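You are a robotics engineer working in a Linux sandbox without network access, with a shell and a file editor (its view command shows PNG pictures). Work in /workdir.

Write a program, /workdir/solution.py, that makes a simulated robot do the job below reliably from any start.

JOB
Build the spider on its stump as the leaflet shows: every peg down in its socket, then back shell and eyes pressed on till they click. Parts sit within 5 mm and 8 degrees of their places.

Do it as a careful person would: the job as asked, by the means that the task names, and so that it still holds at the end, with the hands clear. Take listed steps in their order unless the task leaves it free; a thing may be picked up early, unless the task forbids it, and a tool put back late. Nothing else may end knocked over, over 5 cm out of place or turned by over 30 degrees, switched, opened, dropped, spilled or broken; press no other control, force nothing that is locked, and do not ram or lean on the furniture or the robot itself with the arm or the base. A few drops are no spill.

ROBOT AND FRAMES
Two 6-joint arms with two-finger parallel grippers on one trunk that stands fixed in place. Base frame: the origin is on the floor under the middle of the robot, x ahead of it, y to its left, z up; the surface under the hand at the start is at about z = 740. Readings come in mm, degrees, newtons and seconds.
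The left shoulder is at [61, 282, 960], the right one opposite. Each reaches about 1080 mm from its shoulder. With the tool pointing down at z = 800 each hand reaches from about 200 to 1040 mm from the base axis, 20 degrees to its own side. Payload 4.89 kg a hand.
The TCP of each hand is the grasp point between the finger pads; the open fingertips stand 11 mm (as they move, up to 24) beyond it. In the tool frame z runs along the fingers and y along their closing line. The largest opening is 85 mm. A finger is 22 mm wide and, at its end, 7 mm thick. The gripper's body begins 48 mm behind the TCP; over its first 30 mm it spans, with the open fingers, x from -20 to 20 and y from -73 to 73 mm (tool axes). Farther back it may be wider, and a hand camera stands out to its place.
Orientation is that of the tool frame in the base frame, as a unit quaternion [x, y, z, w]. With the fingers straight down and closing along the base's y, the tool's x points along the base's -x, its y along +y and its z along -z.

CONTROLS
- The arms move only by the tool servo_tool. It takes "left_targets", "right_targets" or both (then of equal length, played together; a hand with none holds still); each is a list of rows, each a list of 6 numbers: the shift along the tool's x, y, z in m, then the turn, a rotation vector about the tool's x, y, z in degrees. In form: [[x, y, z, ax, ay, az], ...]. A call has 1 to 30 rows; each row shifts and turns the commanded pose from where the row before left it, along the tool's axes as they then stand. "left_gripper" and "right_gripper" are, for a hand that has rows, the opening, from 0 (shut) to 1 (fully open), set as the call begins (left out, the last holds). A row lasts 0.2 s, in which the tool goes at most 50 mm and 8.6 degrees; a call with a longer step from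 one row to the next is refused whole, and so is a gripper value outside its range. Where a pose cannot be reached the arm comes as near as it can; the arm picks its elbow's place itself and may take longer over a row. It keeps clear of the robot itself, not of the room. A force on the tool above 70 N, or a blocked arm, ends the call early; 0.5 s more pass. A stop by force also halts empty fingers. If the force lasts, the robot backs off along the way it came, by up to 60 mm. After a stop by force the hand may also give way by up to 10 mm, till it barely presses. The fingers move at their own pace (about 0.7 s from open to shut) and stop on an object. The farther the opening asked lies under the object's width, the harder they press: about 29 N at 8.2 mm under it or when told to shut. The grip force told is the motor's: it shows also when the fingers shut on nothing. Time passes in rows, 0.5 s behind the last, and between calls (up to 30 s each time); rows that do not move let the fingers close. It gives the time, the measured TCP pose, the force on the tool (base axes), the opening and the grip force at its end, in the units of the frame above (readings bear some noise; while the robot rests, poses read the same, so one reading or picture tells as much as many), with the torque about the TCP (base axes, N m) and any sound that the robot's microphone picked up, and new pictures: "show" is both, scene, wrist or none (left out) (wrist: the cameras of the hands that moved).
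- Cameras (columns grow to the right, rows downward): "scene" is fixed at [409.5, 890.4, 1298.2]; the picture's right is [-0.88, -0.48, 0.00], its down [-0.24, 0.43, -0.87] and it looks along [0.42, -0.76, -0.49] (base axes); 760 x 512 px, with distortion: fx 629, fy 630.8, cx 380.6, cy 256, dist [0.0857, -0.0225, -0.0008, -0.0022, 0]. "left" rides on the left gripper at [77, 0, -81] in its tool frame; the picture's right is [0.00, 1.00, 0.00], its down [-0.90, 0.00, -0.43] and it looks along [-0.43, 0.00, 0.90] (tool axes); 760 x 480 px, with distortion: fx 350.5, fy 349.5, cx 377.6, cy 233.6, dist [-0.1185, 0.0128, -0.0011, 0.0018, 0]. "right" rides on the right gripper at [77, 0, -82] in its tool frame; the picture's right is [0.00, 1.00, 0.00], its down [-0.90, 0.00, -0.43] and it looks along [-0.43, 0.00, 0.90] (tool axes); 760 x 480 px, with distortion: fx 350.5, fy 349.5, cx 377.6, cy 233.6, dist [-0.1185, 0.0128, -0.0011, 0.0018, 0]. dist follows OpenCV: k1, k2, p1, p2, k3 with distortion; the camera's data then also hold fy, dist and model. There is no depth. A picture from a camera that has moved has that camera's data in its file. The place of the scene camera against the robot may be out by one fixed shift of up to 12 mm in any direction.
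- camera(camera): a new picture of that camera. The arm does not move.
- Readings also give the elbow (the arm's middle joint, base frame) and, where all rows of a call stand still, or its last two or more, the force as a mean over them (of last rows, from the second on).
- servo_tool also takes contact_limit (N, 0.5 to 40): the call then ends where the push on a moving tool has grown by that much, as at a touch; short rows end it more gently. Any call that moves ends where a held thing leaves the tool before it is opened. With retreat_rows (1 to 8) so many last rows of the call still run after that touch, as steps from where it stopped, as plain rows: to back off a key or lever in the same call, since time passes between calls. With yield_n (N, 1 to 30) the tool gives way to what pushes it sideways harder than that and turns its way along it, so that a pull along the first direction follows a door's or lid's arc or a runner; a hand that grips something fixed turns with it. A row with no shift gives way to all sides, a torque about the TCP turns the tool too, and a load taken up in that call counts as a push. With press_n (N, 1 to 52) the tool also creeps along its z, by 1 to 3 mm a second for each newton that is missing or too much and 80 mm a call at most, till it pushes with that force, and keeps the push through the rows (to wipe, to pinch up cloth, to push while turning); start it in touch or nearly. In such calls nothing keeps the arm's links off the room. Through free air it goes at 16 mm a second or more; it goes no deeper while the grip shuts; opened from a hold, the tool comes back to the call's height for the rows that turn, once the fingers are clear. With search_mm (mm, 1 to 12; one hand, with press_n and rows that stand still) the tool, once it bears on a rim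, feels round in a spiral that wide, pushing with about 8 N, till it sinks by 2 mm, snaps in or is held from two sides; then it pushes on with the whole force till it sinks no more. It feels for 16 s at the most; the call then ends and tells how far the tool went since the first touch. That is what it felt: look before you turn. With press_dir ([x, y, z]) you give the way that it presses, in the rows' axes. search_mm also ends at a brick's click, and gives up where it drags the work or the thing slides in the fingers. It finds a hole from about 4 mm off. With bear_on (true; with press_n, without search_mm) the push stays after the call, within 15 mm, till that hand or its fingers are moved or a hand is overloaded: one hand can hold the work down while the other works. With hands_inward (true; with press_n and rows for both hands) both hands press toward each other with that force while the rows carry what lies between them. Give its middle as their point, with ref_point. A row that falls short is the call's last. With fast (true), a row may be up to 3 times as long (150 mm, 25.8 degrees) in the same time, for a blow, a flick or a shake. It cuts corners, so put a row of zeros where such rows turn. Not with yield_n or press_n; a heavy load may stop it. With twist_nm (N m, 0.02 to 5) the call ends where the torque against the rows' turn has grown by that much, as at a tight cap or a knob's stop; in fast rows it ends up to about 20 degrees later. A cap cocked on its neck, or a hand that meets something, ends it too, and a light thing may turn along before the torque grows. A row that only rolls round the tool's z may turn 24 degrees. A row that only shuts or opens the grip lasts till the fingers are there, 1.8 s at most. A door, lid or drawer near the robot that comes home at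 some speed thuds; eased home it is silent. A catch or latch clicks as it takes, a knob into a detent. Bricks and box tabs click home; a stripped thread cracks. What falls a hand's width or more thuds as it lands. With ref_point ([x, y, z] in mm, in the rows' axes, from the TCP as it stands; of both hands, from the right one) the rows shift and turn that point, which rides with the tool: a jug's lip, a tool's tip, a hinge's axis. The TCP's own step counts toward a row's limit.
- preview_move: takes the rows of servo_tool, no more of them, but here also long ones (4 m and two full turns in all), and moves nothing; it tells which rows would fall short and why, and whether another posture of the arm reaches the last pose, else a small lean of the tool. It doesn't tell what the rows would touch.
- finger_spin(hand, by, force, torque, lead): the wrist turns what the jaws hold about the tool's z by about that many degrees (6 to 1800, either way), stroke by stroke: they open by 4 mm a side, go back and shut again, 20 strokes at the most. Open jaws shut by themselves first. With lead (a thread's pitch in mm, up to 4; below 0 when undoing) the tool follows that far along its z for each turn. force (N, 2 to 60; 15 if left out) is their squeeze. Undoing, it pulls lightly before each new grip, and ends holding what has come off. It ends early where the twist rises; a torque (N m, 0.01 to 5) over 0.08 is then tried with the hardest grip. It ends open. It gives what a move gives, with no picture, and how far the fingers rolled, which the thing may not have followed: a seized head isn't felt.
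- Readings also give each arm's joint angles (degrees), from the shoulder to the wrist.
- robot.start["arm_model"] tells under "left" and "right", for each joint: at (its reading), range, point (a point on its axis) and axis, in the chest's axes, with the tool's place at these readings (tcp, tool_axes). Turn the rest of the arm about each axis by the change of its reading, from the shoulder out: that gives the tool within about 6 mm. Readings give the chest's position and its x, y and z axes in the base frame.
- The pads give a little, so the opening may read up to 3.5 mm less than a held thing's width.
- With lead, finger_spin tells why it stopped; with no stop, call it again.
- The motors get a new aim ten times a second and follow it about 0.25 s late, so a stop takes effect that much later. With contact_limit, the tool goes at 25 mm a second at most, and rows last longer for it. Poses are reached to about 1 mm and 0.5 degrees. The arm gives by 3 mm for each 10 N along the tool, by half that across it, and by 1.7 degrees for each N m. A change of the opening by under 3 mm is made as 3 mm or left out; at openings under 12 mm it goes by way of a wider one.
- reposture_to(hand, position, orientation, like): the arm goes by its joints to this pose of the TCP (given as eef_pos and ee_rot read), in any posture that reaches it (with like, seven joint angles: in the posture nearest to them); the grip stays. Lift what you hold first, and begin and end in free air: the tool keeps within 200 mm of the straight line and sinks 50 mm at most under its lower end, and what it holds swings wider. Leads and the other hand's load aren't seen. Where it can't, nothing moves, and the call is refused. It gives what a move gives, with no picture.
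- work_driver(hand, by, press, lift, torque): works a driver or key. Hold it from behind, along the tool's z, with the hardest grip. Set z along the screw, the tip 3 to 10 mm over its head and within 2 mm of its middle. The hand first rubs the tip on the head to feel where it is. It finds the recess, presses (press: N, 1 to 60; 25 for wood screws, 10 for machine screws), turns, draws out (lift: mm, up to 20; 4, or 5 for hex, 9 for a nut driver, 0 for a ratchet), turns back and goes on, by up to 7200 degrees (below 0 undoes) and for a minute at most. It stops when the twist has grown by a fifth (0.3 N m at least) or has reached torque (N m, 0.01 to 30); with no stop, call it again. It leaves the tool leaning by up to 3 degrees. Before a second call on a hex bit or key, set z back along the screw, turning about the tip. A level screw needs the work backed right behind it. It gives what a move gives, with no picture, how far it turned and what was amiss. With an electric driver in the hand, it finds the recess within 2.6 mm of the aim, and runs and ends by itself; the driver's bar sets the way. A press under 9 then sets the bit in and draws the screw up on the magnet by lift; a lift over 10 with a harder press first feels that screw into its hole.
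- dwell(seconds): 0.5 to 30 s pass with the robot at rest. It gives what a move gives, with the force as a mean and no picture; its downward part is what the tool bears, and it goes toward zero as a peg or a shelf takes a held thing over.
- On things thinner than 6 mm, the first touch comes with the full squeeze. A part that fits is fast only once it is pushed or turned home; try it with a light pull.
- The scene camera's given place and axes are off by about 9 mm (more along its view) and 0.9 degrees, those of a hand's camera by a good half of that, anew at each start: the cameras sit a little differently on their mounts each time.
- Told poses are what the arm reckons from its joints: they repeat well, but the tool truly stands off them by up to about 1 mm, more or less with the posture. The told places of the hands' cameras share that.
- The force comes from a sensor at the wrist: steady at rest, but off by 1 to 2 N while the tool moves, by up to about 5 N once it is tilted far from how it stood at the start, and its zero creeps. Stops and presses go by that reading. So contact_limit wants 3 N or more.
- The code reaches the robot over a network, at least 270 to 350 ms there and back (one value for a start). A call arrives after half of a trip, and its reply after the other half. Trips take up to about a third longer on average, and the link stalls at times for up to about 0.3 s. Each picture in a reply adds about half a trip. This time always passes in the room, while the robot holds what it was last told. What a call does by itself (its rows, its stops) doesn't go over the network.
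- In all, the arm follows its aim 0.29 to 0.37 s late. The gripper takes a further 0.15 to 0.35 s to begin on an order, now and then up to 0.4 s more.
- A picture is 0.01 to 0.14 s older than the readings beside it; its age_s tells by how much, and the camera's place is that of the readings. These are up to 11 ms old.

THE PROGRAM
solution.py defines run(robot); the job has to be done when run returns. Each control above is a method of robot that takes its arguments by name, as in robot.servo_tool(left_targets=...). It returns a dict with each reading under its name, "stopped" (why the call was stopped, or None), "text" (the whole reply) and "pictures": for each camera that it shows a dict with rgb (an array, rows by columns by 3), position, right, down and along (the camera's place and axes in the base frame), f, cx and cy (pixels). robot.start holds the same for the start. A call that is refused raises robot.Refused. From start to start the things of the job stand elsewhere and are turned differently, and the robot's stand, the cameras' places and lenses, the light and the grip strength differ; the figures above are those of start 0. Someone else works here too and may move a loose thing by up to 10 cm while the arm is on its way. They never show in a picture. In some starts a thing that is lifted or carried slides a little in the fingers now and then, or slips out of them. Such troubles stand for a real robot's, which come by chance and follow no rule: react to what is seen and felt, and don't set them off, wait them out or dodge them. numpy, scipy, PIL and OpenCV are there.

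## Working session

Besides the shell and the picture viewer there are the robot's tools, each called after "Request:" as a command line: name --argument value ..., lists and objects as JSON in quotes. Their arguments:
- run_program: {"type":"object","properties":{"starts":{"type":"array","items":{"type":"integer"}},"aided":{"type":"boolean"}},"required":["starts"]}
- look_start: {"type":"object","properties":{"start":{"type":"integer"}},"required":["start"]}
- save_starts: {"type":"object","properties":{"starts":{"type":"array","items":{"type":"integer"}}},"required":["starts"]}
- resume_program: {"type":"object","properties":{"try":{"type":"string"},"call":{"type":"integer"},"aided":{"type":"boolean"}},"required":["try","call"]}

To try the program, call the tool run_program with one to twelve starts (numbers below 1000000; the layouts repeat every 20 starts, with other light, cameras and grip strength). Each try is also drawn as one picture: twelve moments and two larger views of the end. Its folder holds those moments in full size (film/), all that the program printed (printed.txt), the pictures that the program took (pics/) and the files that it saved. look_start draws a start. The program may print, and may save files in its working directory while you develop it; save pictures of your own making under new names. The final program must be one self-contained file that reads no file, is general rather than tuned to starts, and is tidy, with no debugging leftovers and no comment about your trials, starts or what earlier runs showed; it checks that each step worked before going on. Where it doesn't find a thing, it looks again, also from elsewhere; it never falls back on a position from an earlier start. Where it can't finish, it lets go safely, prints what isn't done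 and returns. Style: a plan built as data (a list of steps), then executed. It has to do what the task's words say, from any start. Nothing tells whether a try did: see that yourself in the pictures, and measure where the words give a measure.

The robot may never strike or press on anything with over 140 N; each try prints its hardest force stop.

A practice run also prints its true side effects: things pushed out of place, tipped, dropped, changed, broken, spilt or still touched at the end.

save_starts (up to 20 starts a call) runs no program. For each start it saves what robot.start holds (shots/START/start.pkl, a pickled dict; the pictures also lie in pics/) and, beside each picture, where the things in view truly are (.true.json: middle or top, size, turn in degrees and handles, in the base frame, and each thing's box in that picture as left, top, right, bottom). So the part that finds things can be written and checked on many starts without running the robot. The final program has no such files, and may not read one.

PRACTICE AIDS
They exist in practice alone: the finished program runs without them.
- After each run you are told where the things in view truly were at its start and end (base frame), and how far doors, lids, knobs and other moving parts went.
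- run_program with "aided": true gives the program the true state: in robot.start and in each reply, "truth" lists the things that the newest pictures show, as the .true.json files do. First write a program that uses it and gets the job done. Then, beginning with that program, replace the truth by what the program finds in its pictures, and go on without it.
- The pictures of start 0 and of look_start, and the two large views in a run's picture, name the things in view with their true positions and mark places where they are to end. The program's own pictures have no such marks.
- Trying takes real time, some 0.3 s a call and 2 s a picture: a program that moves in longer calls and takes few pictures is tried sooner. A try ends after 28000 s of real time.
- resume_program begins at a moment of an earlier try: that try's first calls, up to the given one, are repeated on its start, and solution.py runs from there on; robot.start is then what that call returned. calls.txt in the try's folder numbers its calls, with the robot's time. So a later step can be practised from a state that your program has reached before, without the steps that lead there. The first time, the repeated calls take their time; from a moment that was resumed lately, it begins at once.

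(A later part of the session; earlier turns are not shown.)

View /workdir/tmp/z.jpg

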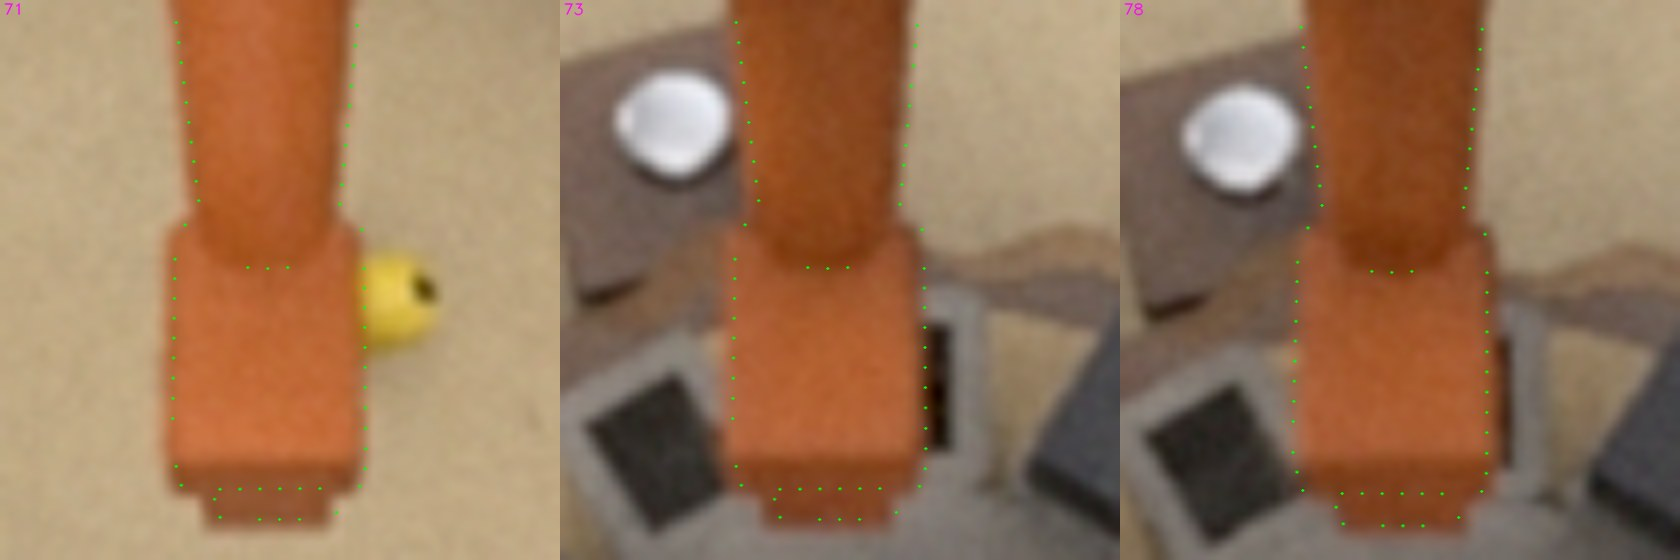

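```bash
cd /workdir; ls; wc -l src/*.py; cat build.py
```

```text
ba0.py
build.py
cmp.py
dbg.py
dv.py
edge.py
exp1.py
exp2.py
exp3.py
exp4.py
exp5.py
geo.py
lay.py
lib0.py
m1.py
m2.py
m3.py
main.py
pics
rep.py
runs
shots
show.py
shp.py
solution.py
src
start0
survey.py
sv.py
t1.py
t10.py
t11.py
t2.py
t20.py
t21.py
t22.py
t23.py
t3.py
t30.py
t31.py
t32.py
t33.py
t34.py
t35.py
t4.py
t5.py
t6.py
t7.py
t8.py
t9.py
tmp
  191 src/a_geometry.py
  163 src/b_models.py
  299 src/c_vision.py
  181 src/d_hand.py
   56 src/e_calib.py
  152 src/f_bench.py
  163 src/g_choose.py
  287 src/h_act.py
  122 src/i_run.py
 1614 total
import glob,sys
src=''.join(open(f).read() for f in sorted(glob.glob('/workdir/src/*.py')))
open('/workdir/main.py','w').write(src)
if len(sys.argv)>1:
    tail=''.join(open(f'/workdir/{f}').read() for f in sys.argv[1:] if f!='final')
    open('/workdir/solution.py','w').write(src+tail)
```

```bash
cd /workdir; cat src/a_geometry.py src/b_models.py
```

```text
import contextlib
import functools
import itertools
from collections import namedtuple

import cv2
import numpy as np
from scipy.ndimage import binary_dilation, map_coordinates, uniform_filter
from scipy.optimize import least_squares, linear_sum_assignment
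from scipy.spatial import ConvexHull, cKDTree
from scipy.spatial.transform import Rotation


# ---------------------------------------------------------------- geometry

def frame(pos=(0, 0, 0), yaw=0.0, pitch=0.0, roll=0.0):
    """A 4x4 pose from a place and turns about z, then the new y, then the new x."""
    T = np.eye(4)
    T[:3, :3] = Rotation.from_euler("ZYX", [yaw, pitch, roll], degrees=True).as_matrix()
    T[:3, 3] = pos
    return T


def twist(x):
    """A 4x4 pose from a shift and a rotation vector, or a stack of poses from rows of these."""
    x = np.asarray(x, float)
    T = np.tile(np.eye(4), (*x.shape[:-1], 1, 1))
    T[..., :3, :3] = Rotation.from_rotvec(np.radians(x[..., 3:])).as_matrix()
    T[..., :3, 3] = x[..., :3]
    return T


def untwist(T):
    return np.r_[T[:3, 3], Rotation.from_matrix(T[:3, :3]).as_rotvec(degrees=True)]


def inv(T):
    return np.linalg.inv(T)


def apply(T, points):
    return np.asarray(points, float) @ T[:3, :3].T + T[:3, 3]


def shifted(T, x=0.0, y=0.0, z=0.0):
    """The pose T moved along the base axes."""
    return frame((x, y, z)) @ T


def backed(T, distance):
    """The tool pose T drawn back along its fingers."""
    return T @ frame((0, 0, -distance))


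def heading(T):
    return np.degrees(np.arctan2(T[1, 0], T[0, 0]))


def tilt(T):
    return np.degrees(np.arccos(np.clip(T[2, 2], -1, 1)))


def wrap(angle):
    return (angle + 180.0) % 360.0 - 180.0


def norm(v):
    return np.linalg.norm(v, axis=-1)


def unit(v):
    return v / norm(v)


def ramp(v, low, high):
    return np.clip((v - low) / (high - low), 0, 1)


def lattice(centre, half, step):
    """Places on a grid round a centre; it is level unless a half height is given."""
    axes = (np.arange(-h, h + step / 2, step) for h in (*half, 0.0)[:3])
    return np.array(centre, float) + np.stack(np.meshgrid(*axes), -1).reshape(-1, 3)


def upright_along(direction):
    """A turn that takes the z axis to the direction."""
    x, y, z = direction
    return frame(yaw=np.degrees(np.arctan2(y, x)), pitch=np.degrees(np.arctan2(np.hypot(x, y), z)))


# ---------------------------------------------------------------- shapes

def ball(centre, radii, n=160):
    k = np.arange(n) + 0.5
    z, turn = 1 - 2 * k / n, k * np.pi * (3 - 5 ** 0.5)
    s = np.sqrt(1 - z * z)
    return np.array(centre) + np.c_[s * np.cos(turn), s * np.sin(turn), z] * radii


def star(centre, radii):
    """A centre and six points round it."""
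    return np.array(centre) + np.vstack([np.zeros(3), np.eye(3), -np.eye(3)]) * radii


def ring(centre, radius, n=32):
    turn = np.arange(n) * 2 * np.pi / n
    return np.array(centre) + radius * np.c_[np.cos(turn), np.sin(turn), 0 * turn]


def lathe(profile, x=0.0, y=0.0, n=32):
    """An upright round body from (radius, height) pairs."""
    return np.vstack([ring((x, y, z), r, n) for r, z in profile])


def rod(start, end, radii):
    """A round bar between two places, its radii spread evenly along it."""
    heights = np.linspace(0, norm(end - start), len(radii))
    return apply(frame(start) @ upright_along(end - start), lathe(zip(radii, heights), n=24))


def box(xs, ys, zs, rounding=0.0):
    if not rounding:
        return np.array(list(itertools.product(xs, ys, zs)), float)
    core = box(*[(lo + rounding, hi - rounding) for lo, hi in (xs, ys, zs)])
    caps = np.array([d for d in itertools.product((-1, 0, 1), repeat=3) if any(d)])
    return (core[:, None] + rounding * caps / norm(caps)[:, None]).reshape(-1, 3)


class Piece:
    """A convex body. Its tone names the colour step at its outline; a flat piece hides nothing."""

    def __init__(self, points, tone=None):
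        self.tone, self.planes = tone, None
        if np.ptp(points[:, 2]) > 0:
            hull = ConvexHull(points)
            points, self.planes = points[hull.vertices], np.unique(hull.equations.round(5), axis=0)
        self.points = points
        self.centre = (points.min(0) + points.max(0)) / 2
        self.radius = norm(points - self.centre).max()

    def hides(self, points, eye, margin):
        """Which of the lines from the points to the eye pass through the piece."""
        hidden = np.zeros(len(points), bool)
        if self.planes is None:
            return hidden
        way = eye - points
        near = norm(np.cross(self.centre - points, way)) < (self.radius + 2 * margin) * norm(way)
        out = points[near] @ self.planes[:, :3].T + self.planes[:, 3] - margin
        rate = way[near] @ self.planes[:, :3].T + 1e-12
        enter = np.where(rate < 0, -out / rate, 0).max(1, initial=0)
        leave = np.where(rate > 0, -out / rate, 1).min(1, initial=1)
        hidden[near] = enter < leave
        return hidden

    def gap(self, points):
        """A lower bound on each point's distance from the piece, below zero inside it."""
        gap = norm(points - self.centre) - self.radius
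        near = gap < 30
        if self.planes is not None:
            gap[near] = np.maximum(gap[near], (points[near] @ self.planes[:, :3].T + self.planes[:, 3]).max(1))
        return gap


def skin(pieces, step):
    """Points spread over the pieces' surfaces."""
    points = []
    for piece in pieces:
        spans = zip(piece.points.min(0), piece.points.max(0))
        axes = [np.linspace(low, high, int((high - low) / step) + 2) for low, high in spans]
        grid = np.stack(np.meshgrid(*axes), -1).reshape(-1, 3)
        gap = piece.gap(grid)
        points += [piece.points, grid[(gap < 0.01) & (gap > -step)]]
    points = np.vstack(points)
    return points[np.unique(np.rint(points / (0.8 * step)), axis=0, return_index=True)[1]]


def gaps(pieces, pose, points):
    """Each point's distance from the nearest of the pieces."""
    local = apply(inv(pose), points)
    return np.min([piece.gap(local) for piece in pieces], axis=0)


class Model:
    """A thing's shape as convex pieces, and its colours from above as (colour, points) marks."""

    def __init__(self, pieces, marks=(), step=2.0):
        self.pieces, self.marks, self.step = pieces, marks, step

    def cloud(self):
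        return skin(self.pieces, self.step)


# ---------------------------------------------------------------- the robot's hand

DOWN = frame(pitch=180)
CAMERA_ON_TOOL = frame((77, 0, -82), pitch=-25.46) @ frame(yaw=90)
FINGER_PIECES = 6


def fingertip(opening):
    """How far the fingertips stand beyond the TCP."""
    return np.sqrt(57.5 ** 2 - (opening / 2 - 5.7) ** 2) - 33.6


@functools.lru_cache(maxsize=None)
def gripper(opening):
    """The hand in the tool frame; the fingers are its first pieces."""
    half, tip = opening / 2, fingertip(opening)
    finger = [
        box((-11, 11), (half, half + 7.5), (tip - 37.5, tip), 1.0),
        np.vstack([box((-7.5, 7.5), (half + 7, half + 11), (tip - 5, tip - 4)),
                   box((-7.5, 7.5), (half + 7, half + 19), (tip - 40, tip - 38))]),
        np.vstack([box((-14, 14), (half + 4, half + 31), (tip - 56, tip - 46)),
                   box((-19.5, 19.5), (half + 2, half + 13), (tip - 48, tip - 39)),
                   box((-19.5, 19.5), (7, 55 + 0.42 * half), (-88, -72))]),
    ]
    body = [box((-40, 40), (-45, 45), (-250, -80)), box((-57, -25), (-25, 25), (-120, -80)),
            box((40, 94), (-22, 22), (-125, -78))]
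    fingers = [Piece(p * (1, side, 1), "pad" if p is finger[0] else None) for p in finger for side in (1, -1)]
    return Model(fingers + [Piece(p) for p in body], step=6.0)


# ---------------------------------------------------------------- the kit

BENCH_Z = 740.0
SEAT_Z = 782.0  # tops of the sockets and racks; the frames of the stump and of the pegs lie at this height
PEG_LENGTH = 11.5


def socket(x, y, yaw):
    return frame((x, y, 0), yaw)


def leg_socket(yaw):
    return frame(yaw=yaw) @ frame((30, 0, 0))


ABDOMEN_SOCKETS = [socket(31, 0, 0)]
LONG_SOCKETS = [leg_socket(a) for a in (42, -42, 138, -138)]
SHORT_SOCKETS = [leg_socket(a) for a in (74, -74, 106, -106)]
FEELER_SOCKETS = [socket(-72, 17, 174), socket(-72, -17, -174)]
SOCKETS = ABDOMEN_SOCKETS + LONG_SOCKETS + SHORT_SOCKETS + FEELER_SOCKETS
SHELL_SEATS = [frame((0, 0, 8))]
EYE_SEATS = [frame((-46, 12.5, 17)), frame((-46, -12.5, 17))]

SPINS = range(0, 360, 15)
Handle = namedtuple("Handle", "pose width reaches leans spins")  # a stretch, along the pose's z, to grip across

PEG = box((-4.5, 4.5), (-3.5, 3.5), (-PEG_LENGTH, 0.5), 0.6)
HIP_MARK = np.array([(0, 0, 3.5), (-3, 0, 3.5), (0, 0, -3), (0, 0, -8)])
HIP_HANDLES = [Handle(frame((-6, 0, 3.5), pitch=-90), 10.0, (8, 4), (90, 70, 50), (0, 180)),
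               Handle(frame((-7, 0, -2.2), pitch=-90), 18.5, (8, 3.5), (90, 70, 50), (90, 270))]


class Kind(Model):
    """A kind of part.

    It is gripped at its hold point, where it is width wide, the fingertips going reach beyond that. For when
    it has fallen, it has inner marks, which show from any side, and handles. Round parts have no stand."""

    def __init__(self, name, pieces, marks, inner, handles, hold, reach, width, stand=None):
        super().__init__(pieces, marks)
        self.name, self.inner, self.handles = name, inner, handles
        self.hold, self.reach, self.width = np.array(hold, float), reach, width
        self.stand, self.round, self.spins = stand, stand is None, [0] if stand else SPINS


STUMP = Model(
    [Piece(apply(s, box((-4.8, 4.8), (-3.8, 3.8), [0])), "dark") for s in SOCKETS]
    + [Piece(apply(s, box((-7, 7), (-6, 6), (-16, -1.2)))) for s in SOCKETS]
    + [Piece(lathe([(4, 8), (4, 13.3)]), "light"), Piece(lathe([(10.95, -1), (10.95, 7.65)]), "dark")]
    + [Piece(lathe([(3, 17), (3, 22.3)], *s[:2, 3]), "light") for s in EYE_SEATS]
    + [Piece(lathe([(7, 0), (7, 17)], *s[:2, 3])) for s in EYE_SEATS]
    + [Piece(ball((-44, 0, -1), (16, 22, 14))), Piece(lathe([(23, -16), (23, -1.2)])),
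       Piece(lathe([(56, -42), (47, -16)])), Piece(box((-11, 11), (-72, 72), (-42, -35)))],
    [("dark", np.array([(-44, 0, 12), (-36, 0, 10), (-52, 0, 10), (0, 8, 8), (0, -8, 8), (-8, 0, 8)])),
     ("dark", np.array([s[:3, 3] for s in SOCKETS])),
     ("grey", ring((0, 0, -1), 19, 12)),
     ("grey", np.vstack([apply(s, [(0, 5, 0), (0, -5, 0), (6, 0, 0)]) for s in FEELER_SOCKETS])),
     ("brown", np.array([(x, y, -36) for x in (-5, 5) for y in (-52, 52)], float)),
     ("bench", ring((0, 0, -42), 100, 12))], 3.0)
RACK = Model([Piece(box((-11, 12), (-23, 23), (-42, -1))), Piece(box((-11, 12), (-40, 40), (-42, -35)))],
             [("steel", box((-6, 6), (-13, 13), [-1]))], 4.0)
CRADLE = Model([Piece(box((-11, 13), (-11, 11), (-42, -1))), Piece(box((13, 55), (-11, 11), (-42, -9))),
                Piece(box((-33, 77), (-11, 11), (-42, -35)))],
               [("steel", box((-28, -16), (-6, 6), [-36]))], 4.0)


def limb(name, knee, ankle, foot, girth, tone, joint, hold, width):
    """A leg or feeler in the frame of its peg: x runs out along it, z up."""
    hip, knee, ankle, foot = (np.array([x, 0, z]) for x, z in ((6.1, 5.0), knee, ankle, foot))
    pieces = [
        Piece(box((-6, 7), (-5, 5), (0, 7), 0.6), tone),
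        Piece(PEG, tone),
        Piece(rod(hip, knee, girth * np.array([3.5, 4.85, 5.35, 5.2])), tone),
        Piece(rod(knee, ankle, girth * np.array([5.2, 5.5, 5.1, 3.9])), tone),
        Piece(rod(ankle, foot, girth * np.array([4.0, 3.9, 3.3, 2.05])), tone),
        Piece(ball(knee, 6.3 * girth ** 2), joint),
        Piece(ball(ankle, 5.05 * girth ** 2), joint),
    ]
    thigh, shin, toe = (np.linspace(a, b, 5)[1:4] for a, b in ((hip, knee), (knee, ankle), (ankle, foot)))
    marks = [(joint, knee + box((0, -2), (0, -2.5, 2.5), [2])), (tone, thigh), (tone, box((-3, 3), (-2.5, 2.5), [6])),
             ("not " + tone, np.vstack([thigh + (0, y, 0) for y in (-12, 12)]))]
    if tone != "cream":  # in shade, cream is too like the bench
        marks.append((tone, np.vstack([shin[1:], toe])))
    inner = [(joint, star(knee, 2.5)), (joint, star(ankle, 1.5)), (tone, thigh), (tone, shin), (tone, toe),
             (tone, HIP_MARK)]
    bars = [(shin[2], ankle - knee, width), (toe[0], foot - ankle, 8.0), (toe[1], foot - ankle, 8.0)]
    handles = [Handle(frame(place) @ upright_along(way), size, (8, 3.5), (90, 65, 115), SPINS)
               for place, way, size in bars]
    return Kind(name, pieces, marks, inner, handles + HIP_HANDLES, hold, 22.0, width, RACK)


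def abdomen():
    centre, radii = np.array([40.0, 0, 14.1]), np.array([34.65, 23.8, 21.65])

    def on_back(points):
        flat = (points - centre)[:, :2] / radii[:2]
        return np.c_[points[:, :2], centre[2] + 0.5 + radii[2] * np.sqrt(1 - (flat ** 2).sum(1))]

    spots = [(25.2, 4.3, 7.3), (41.6, 4.8, 8.4), (57.4, 3.8, 6.0)]
    pieces = [Piece(box((-7, 11.5), (-5, 5), (0, 7), 0.6), "dark"), Piece(PEG, "dark"),
              Piece(ball(centre, radii, 700), "dark")]
    pieces += [Piece(on_back(ring((x, 0, 0), np.array([a, b, 0]))), "orange") for x, a, b in spots]
    marks = [("spot", on_back(box((41.6, 25.2, 57.4), (0, -2.5, 2.5), [0]))),
             ("dark", on_back(box((20, 34, 50, 62), (-14, 14), [0]))),
             ("dark", box((-3, 1), (-2, 2), [6])), ("not dark", box((25, 55), (-33, 33), [14]))]
    inner = [("dark", star(centre, 18)), ("dark", ball(centre, 0.9 * radii, 16)), ("dark", HIP_MARK)]
    return Kind("abdomen", pieces, marks, inner, HIP_HANDLES, centre, 16.0, 47.4, CRADLE)


LONG_LEG = limb("long leg", (45.6, 38.3), (86.5, 7.7), (108.5, -38.6), 1.0, "dark", "orange", (39, 0, 34), 10.8)
SHORT_LEG = limb("short leg", (38.1, 30.2), (72.2, 5.9), (90.2, -38.3), 1.0, "orange", "dark", (33, 0, 28), 10.8)
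FEELER = limb("feeler", (21.4, 22.2), (40.1, 4.3), (49.9, -38.9), 0.95, "cream", "dark", (21, 0, 26), 10.0)
ABDOMEN = abdomen()
SHELL = Kind(
    "back shell",
    pieces=[Piece(lathe([(26, 0), (26, 7.6), (13, 13)], n=64), "red"),
            Piece(lathe([(12.9, 13), (12.9, 23.5), (9.2, 27.5), (5, 29.2), (1, 29.8)], n=48), "red")],
    marks=[("red", ring((0, 0, 22), 5, 4)), ("red", ring((0, 0, 8), 21, 10)), ("not red", ring((0, 0, 6), 38, 10))],
    inner=[("red", star((0, 0, 12), 11)), ("red", ring((0, 0, 4), 23, 10)), ("red", ring((0, 0, 23), 10, 5))],
    handles=[Handle(frame((0, 0, 22)), 25.6, (5,), range(0, 61, 10), [0]),
             Handle(frame((0, 0, 4)), 52.0, (4,), range(0, 181, 15), [0])],
    hold=(0, 0, 19.5), reach=5.3, width=25.6)
EYE = Kind(
    "eye",
    pieces=[Piece(lathe([(7.45, 0), (7.45, 10), (5.9, 13.6), (3, 15.5)], n=48), "yellow"),
            Piece(ring((0, 0, 15.95), 2.75), "dark")],
    marks=[("yellow", ring((0, 0, 5), 4, 6)), ("yellow", ring((0, 0, 10), 5.5, 8)),
           ("not yellow", ring((0, 0, 8), 17, 10))],
    inner=[("yellow", star((0, 0, 7.5), 4.5)), ("yellow", ring((0, 0, 2), 6, 6))],
    handles=[Handle(frame((0, 0, 8)), 14.9, (5, 2.5, 0), range(0, 181, 15), [0])],
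    hold=(0, 0, 8), reach=5.3, width=14.9)
```

```bash
cd /workdir; cat src/c_vision.py
```

```text
# ---------------------------------------------------------------- pictures

BENCH_RGB = np.array([200.0, 175.0, 132.0])
PLAIN = [("warmth", 0.2, 0.13), ("tan", 0.3, 0.22)]
COLOURS = {  # each a product of ramps: (feature, where it gives 0, where it gives 1)
    "orange": [("warmth", 0.12, 0.21), ("tan", 0.14, 0.22), ("light", 0.2, 0.35)],
    "spot": [("warmth", 0.07, 0.12), ("tan", 0.1, 0.15), ("light", 0.3, 0.45)],
    "red": [("warmth", 0.25, 0.4), ("tan", 0.24, 0.12)],
    "yellow": [("warmth", 0.22, 0.15), ("tan", 0.26, 0.4)],
    "brown": [("warmth", 0.1, 0.15), ("light", 0.75, 0.6)],
    "dark": PLAIN + [("light", 0.58, 0.4)],
    "grey": PLAIN + [("tan", 0.12, 0.08), ("light", 0.3, 0.45), ("light", 1.15, 1.0)],
    "steel": [("tan", 0.05, 0.0), ("warmth", 0.12, 0.07)],
    "cream": PLAIN + [("tan", -0.01, 0.02), ("tan", 0.125, 0.095), ("light", 0.7, 0.9)],
    "bench": [("warmth", 0.16, 0.12), ("tan", 0.075, 0.105), ("tan", 0.28, 0.22), ("light", 0.35, 0.5)],
}
STEPS = {  # the colour mix that falls when one leaves a piece of that tone; for other tones any change counts
    "dark": (-0.4, -0.4, -0.2), "light": (0.35, 0.35, 0.3),
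    "orange": (0.8, -0.4, -0.4), "red": (0.8, -0.9, 0.0), "yellow": (0.4, 0.4, -1.0),
}


class View:
    """One picture of a hand's camera, balanced on the bench's colour."""

    def __init__(self, picture, hand, opening):
        self.hand, self.lens = hand, picture
        self.told = np.eye(4)
        u, _, vt = np.linalg.svd(np.stack([picture[k] for k in ("right", "down", "along")], 1))
        self.told[:3, :3], self.told[:3, 3] = u @ vt, picture["position"]
        self.gripper = gripper(round(opening, 1))
        self.rgb = cv2.GaussianBlur(picture["rgb"].astype(np.float32), (0, 0), 0.7)
        self.rgb *= (BENCH_RGB / self.bench_colour()).astype(np.float32)
        self.open = np.ones(self.rgb.shape[:2], bool)
        self.mask([self.fingers], 1)

    @property
    def pose(self):
        return self.told @ self.hand.mount

    @property
    def tool(self):
        return self.told @ inv(CAMERA_ON_TOOL)

    @property
    def fingers(self):
        return self.gripper.pieces[:FINGER_PIECES], self.tool

    def bench_colour(self):
        rgb = self.rgb[::4, ::4].reshape(-1, 3)
        r, g, b = rgb.T + 1
        tan = (g > 90) & (r / g > 1.0) & (r / g < 1.3) & (b / g > 0.6) & (b / g < 0.86)
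        return np.median(rgb[tan], axis=0) if tan.sum() > 500 else BENCH_RGB

    def pixels(self, points, pose=None):
        """Where points in the base frame show in the picture."""
        q = apply(inv(self.pose if pose is None else pose), points)
        depth = np.maximum(q[..., 2], 1e-3)
        x, y = np.clip(q[..., 0] / depth, -2, 2), np.clip(q[..., 1] / depth, -2, 2)
        k1, k2, p1, p2, k3 = self.lens["dist"]
        r2 = x * x + y * y
        gain = 1 + r2 * (k1 + r2 * (k2 + r2 * k3))
        u = x * gain + 2 * p1 * x * y + p2 * (r2 + 2 * x * x)
        v = y * gain + 2 * p2 * x * y + p1 * (r2 + 2 * y * y)
        return np.stack([self.lens["f"] * u + self.lens["cx"], self.lens["fy"] * v + self.lens["cy"]], -1)

    def covers(self, pixels, border=0):
        size = np.array(self.rgb.shape[1::-1])
        return ((pixels >= border) & (pixels <= size - 1 - border)).all(-1)

    def shows(self, colour, points):
        """How well the picture matches a colour at the points, and which of them the fingers leave in view."""
        pixels = self.pixels(points)
        u = np.rint(pixels[..., 0]).astype(int).clip(0, self.rgb.shape[1] - 1)
        v = np.rint(pixels[..., 1]).astype(int).clip(0, self.rgb.shape[0] - 1)
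        r, g, b = np.moveaxis(self.rgb[v, u], -1, 0)
        features = {"warmth": (r - g) / (r + g + 12), "tan": (g - b) / (g + b + 12),
                    "light": (r + g + b) / BENCH_RGB.sum()}
        match = np.prod([ramp(features[name], *ends) for name, *ends in COLOURS[colour.split()[-1]]], axis=0)
        return 1 - match if colour.startswith("not ") else match, self.covers(pixels) & self.open[v, u]

    def mask(self, bodies, grow):
        """Leave the pixels that the (pieces, pose) bodies cover out of all searches for colours."""
        mask = np.zeros(self.rgb.shape[:2], np.uint8)
        for pieces, pose in bodies:
            for piece in pieces:
                points = apply(pose, piece.points)
                if apply(inv(self.pose), points)[:, 2].min() > 2:
                    cv2.fillConvexPoly(mask, cv2.convexHull(np.rint(self.pixels(points)).astype(np.int32)), 1)
        self.open &= cv2.dilate(mask, np.ones((grow, grow), np.uint8)) == 0

    def hidden(self, points, bodies, margin=0.8):
        """Which points lie behind the fingers or behind one of the (pieces, pose) bodies."""
        hidden = np.zeros(len(points), bool)
        for pieces, pose in [self.fingers, *bodies]:
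            local, eye = apply(inv(pose), points), apply(inv(pose), self.pose[:3, 3])
            for piece in pieces:
                hidden |= piece.hides(local, eye, margin)
        return hidden


def colour_match(views, colour, points):
    """How well the pictures show a colour at each row of points; near cameras count most."""
    total = count = nearest = 0
    for view in views:
        match, seen = view.shows(colour, points)
        weight = (200 / norm(points[:, 0] - view.pose[:3, 3])) ** 4
        total, count = total + weight * (match * seen).sum(1), count + weight * seen.sum(1)
        nearest = np.maximum(nearest, weight * seen.any(1))
    return total / np.maximum(count, 0.5 * points.shape[1] * nearest + 1e-9)


def colour_score(views, marks, poses):
    """For each pose, how well the pictures show the model's (colour, points) marks."""
    score = np.ones(len(poses))
    for colour, points in marks:
        placed = np.einsum("nij,kj->nki", poses[:, :3, :3], points) + poses[:, None, :3, 3]
        score *= 0.05 + 0.95 * colour_match(views, colour, placed)
    return score ** (1 / len(marks))


def search(views, marks, places, turns, count=1, apart=20.0):
    """The best (score, pose) matches of the marks, kept apart. The first mark is tried over each place."""
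    colour, key = marks[0][0], marks[0][1][0]
    best, poses = np.zeros(len(places)), np.tile(np.eye(4), (len(places), 1, 1))

    @functools.lru_cache(maxsize=None)
    def likely(height):
        return np.flatnonzero(colour_match(views, colour, places[:, None] + (0, 0, height)) > 0.25)

    for turn in turns:
        x, y, z = apply(turn, key)
        rows = likely(round(z))
        trial = np.tile(turn, (len(rows), 1, 1))
        trial[:, :3, 3] += places[rows] - (x, y, 0)
        score = colour_score(views, marks, trial)
        better = score > best[rows]
        best[rows[better]], poses[rows[better]] = score[better], trial[better]
    found = []
    while len(found) < count and best.max(initial=0) > 0.2:
        k = best.argmax()
        top = (best >= 0.97 * best[k]) & (norm(places - places[k]) < apart / 2)
        found.append((best[k], shifted(poses[k], *(places[top].mean(0) - places[k]))))
        best = np.where(norm(places - places[k]) < apart, 0, best)
    return found


def search_near(views, model, pose, span, swing, count=1, apart=4.0):
    """Matches within span mm of a pose and swing degrees of its heading."""
    upright = shifted(pose, *-pose[:3, 3])
    turns = [frame(yaw=a) @ upright for a in np.linspace(-swing, swing, 2 * int(swing / 4) + 1)]
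    places = lattice((*apply(pose, model.marks[0][1][0])[:2], pose[2, 3]), (span, span), 1.5)
    return search(views, model.marks, places, turns, count, apart)


def polish(views, kind, pose, sigma):
    """The pose near a given one where the part's inner marks match best."""
    rng, pivot = np.random.default_rng(0), frame(kind.hold)
    for scale in (1, 0.5, 0.25):
        steps = np.vstack([np.zeros(6), rng.normal(size=(600, 6)) * sigma * scale])
        poses = pose @ pivot @ twist(steps) @ inv(pivot)
        pose = poses[colour_score(views, kind.inner, poses).argmax()]
    return pose


def leaders(scores, features, count, apart):
    """The indices of the best scores whose features lie apart."""
    chosen = []
    while len(chosen) < count and scores.max(initial=0) > 0.2:
        chosen.append(scores.argmax())
        scores = np.where(norm(features - features[chosen[-1]]) < apart, 0, scores)
    return chosen


def blobs(views, colour, places, radius):
    """The places where two pictures or more show a patch of that colour and size, the clearest first."""
    places = places[sum(np.multiply(*view.shows(colour, places)) for view in views) > 1.2]
    scores = colour_match(views, colour, places[:, None] + star((0, 0, 0), 0.55 * radius))
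    scores *= colour_match(views, "not " + colour, places[:, None] + ring((0, 0, 0), 2.2 * radius, 10))
    return places[leaders(scores, places, 16, 8)]


def search_freely(views, kind, places, count):
    """Likely poses of a part that may lie in any way, one of its inner marks at one of the places."""
    spins = np.array([frame(yaw=a) for a in range(0, 1 if kind.round else 360, 12)])
    turns = np.vstack([upright_along(axis) @ spins for axis in ball((0, 0, 0), 1, 300)])
    lowest = (turns[:, 2, :3] @ kind.cloud[::7].T).min(1)
    patches = {colour: blobs(views, colour, places, kind.width / 2) for colour in dict(kind.inner)}

    def best(poses, scores, count):
        features = np.c_[poses[:, :3, 3] / 20, poses[:, :3, 2], poses[:, :3, 0] * (not kind.round)]
        return [(scores[k], poses[k]) for k in leaders(scores, features, count, 0.6)]

    found = [(0.0, np.eye(4))]
    for colour, points in kind.inner:
        for place in patches[colour]:
            poses = frame(place) @ turns @ frame(-points.mean(0))
            height = poses[:, 2, 3] + lowest - BENCH_Z
            resting = poses.copy()
            resting[:, 2, 3] -= height
            poses = np.vstack([poses[height > 3], resting[(height > -8) & (height < kind.width)]])
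            found += best(poses, colour_score(views, kind.inner, poses), count)
    scores, poses = map(np.array, zip(*found))
    return [pose for _, pose in best(poses, scores, count)]


# ---------------------------------------------------------------- fitting outlines

Edges = namedtuple("Edges", "points pixels normals weights expected")
Fit = namedtuple("Fit", "pose support")


def outline(view, pieces, pose, bodies):
    """Points on the pieces' visible outlines (model frame), their outward pixel normals and tones."""
    seen_from = inv(view.pose) @ pose
    points, normals, tones, owners = [], [], [], []
    for k, piece in enumerate(pieces):
        q = apply(seen_from, piece.points)
        if piece.tone is None or q[:, 2].min() < 20:
            continue
        flat = view.lens["f"] * q[:, :2] / q[:, 2:]
        order = cv2.convexHull(flat.astype(np.float32), returnPoints=False).ravel()
        order = np.r_[order, order[0]]
        lengths = norm(np.diff(flat[order], axis=0))
        run = np.r_[0, np.cumsum(lengths)]
        at = np.arange(1.0, run[-1], 2.5)
        side = np.searchsorted(run, at) - 1
        keep = (lengths[side] < 10) | (np.minimum(at - run[side], run[side + 1] - at) > 2)
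        at, side = at[keep], side[keep]
        start, way = piece.points[order[side]], piece.points[order[side + 1]] - piece.points[order[side]]
        here = start + way * ((at - run[side]) / lengths[side])[:, None]
        along = view.pixels(apply(pose, here + 0.01 * way)) - view.pixels(apply(pose, here))
        points.append(here)
        normals.append(np.c_[along[:, 1], -along[:, 0]] / (norm(along)[:, None] + 1e-12))
        tones += [piece.tone] * len(here)
        owners += [k] * len(here)
    if not points:
        return np.zeros((0, 3)), np.zeros((0, 2)), np.array([], str)
    points, normals, tones, owners = np.vstack(points), np.vstack(normals), np.array(tones), np.array(owners)
    placed = apply(pose, points)
    seen = view.covers(view.pixels(placed), 10) & ~view.hidden(placed, bodies)
    eye = inv(seen_from)[:3, 3]
    for k, piece in enumerate(pieces):
        seen &= ~piece.hides(points, eye, 0.3) | (owners == k)
    return points[seen], normals[seen], tones[seen]


def find_edges(view, pieces, pose, bodies, reach):
    """For each outline point, the colour step of its kind within reach pixels along its normal."""
    points, normals, tones = outline(view, pieces, pose, bodies)
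    pixels = view.pixels(apply(pose, points))
    offsets = np.arange(-reach - 1, reach + 1.1, 0.5)
    lines = pixels[:, None] + offsets[None, :, None] * normals[:, None]
    profile = np.stack([map_coordinates(channel, [lines[..., 1], lines[..., 0]], order=1, mode="nearest")
                        for channel in np.moveaxis(view.rgb, -1, 0)], -1)
    change, offsets = profile[:, :-2] - profile[:, 2:], offsets[1:-1]
    fall = 0.6 * norm(change)
    for tone in set(tones) & set(STEPS):
        fall[tones == tone] = change[tones == tone] @ STEPS[tone]
    before, mid, after = fall[:, :-2], fall[:, 1:-1], fall[:, 2:]
    peaks = np.where((mid >= before) & (mid > after) & (mid > 2.5), mid, 0)
    rows, k = np.arange(len(points)), (np.sqrt(peaks) / (1 + (offsets[1:-1] / reach) ** 2)).argmax(1)
    before, mid, after, found = before[rows, k], mid[rows, k], after[rows, k], peaks[rows, k] > 0
    offset = offsets[k + 1] + 0.25 * (before - after) / np.minimum(before - 2 * mid + after, -1e-6)
    return Edges(points[found], (pixels + offset[:, None] * normals)[found], normals[found],
                 np.minimum(mid[found] / 12, 1), len(points))


def fit_pose(views, model, pose, sigma, bodies=(), reaches=(5, 3, 2, 1.5), pivot=None):
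    """The model's pose refined on its outlines, and the share of them that the pictures bear out.

    sigma is the room for each shift and turn: in the model's axes at a pivot, else in the base's axes."""
    sigma, x = np.maximum(sigma, 1e-3), np.zeros(6)
    before = frame(pose[:3, 3]) if pivot is None else pose @ frame(pivot)
    after = inv(before) @ pose

    def misses(y):
        placed = before @ twist(y) @ after
        return np.concatenate([((view.pixels(apply(placed, e.points)) - e.pixels) * e.normals).sum(1)
                               for view, e in zip(views, edges)])

    for reach in reaches:
        edges = [find_edges(view, model.pieces, before @ twist(x) @ after, bodies, reach) for view in views]
        weights, miss = np.concatenate([e.weights for e in edges]), misses(x)
        slope = np.stack([(misses(x + 0.01 * d) - miss) / 0.01 for d in np.eye(6)], 1)
        change = np.zeros(6)
        for scale in np.geomspace(reach, 0.25 * reach, 6):
            trust = weights / (1 + ((miss + slope @ change) / scale) ** 2) ** 2
            normal = slope.T @ (slope * trust[:, None]) + np.diag(sigma ** -2.0)
            change = -np.linalg.solve(normal, slope.T @ (trust * miss) + x / sigma ** 2)
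        x = x + change
    support = (abs(misses(x)) < 0.8).sum() / max(sum(e.expected for e in edges), 20)
    return Fit(before @ twist(x) @ after, support)


def best_fit(fits):
    return max(fits, key=lambda fit: fit.support, default=Fit(None, 0.0))
```

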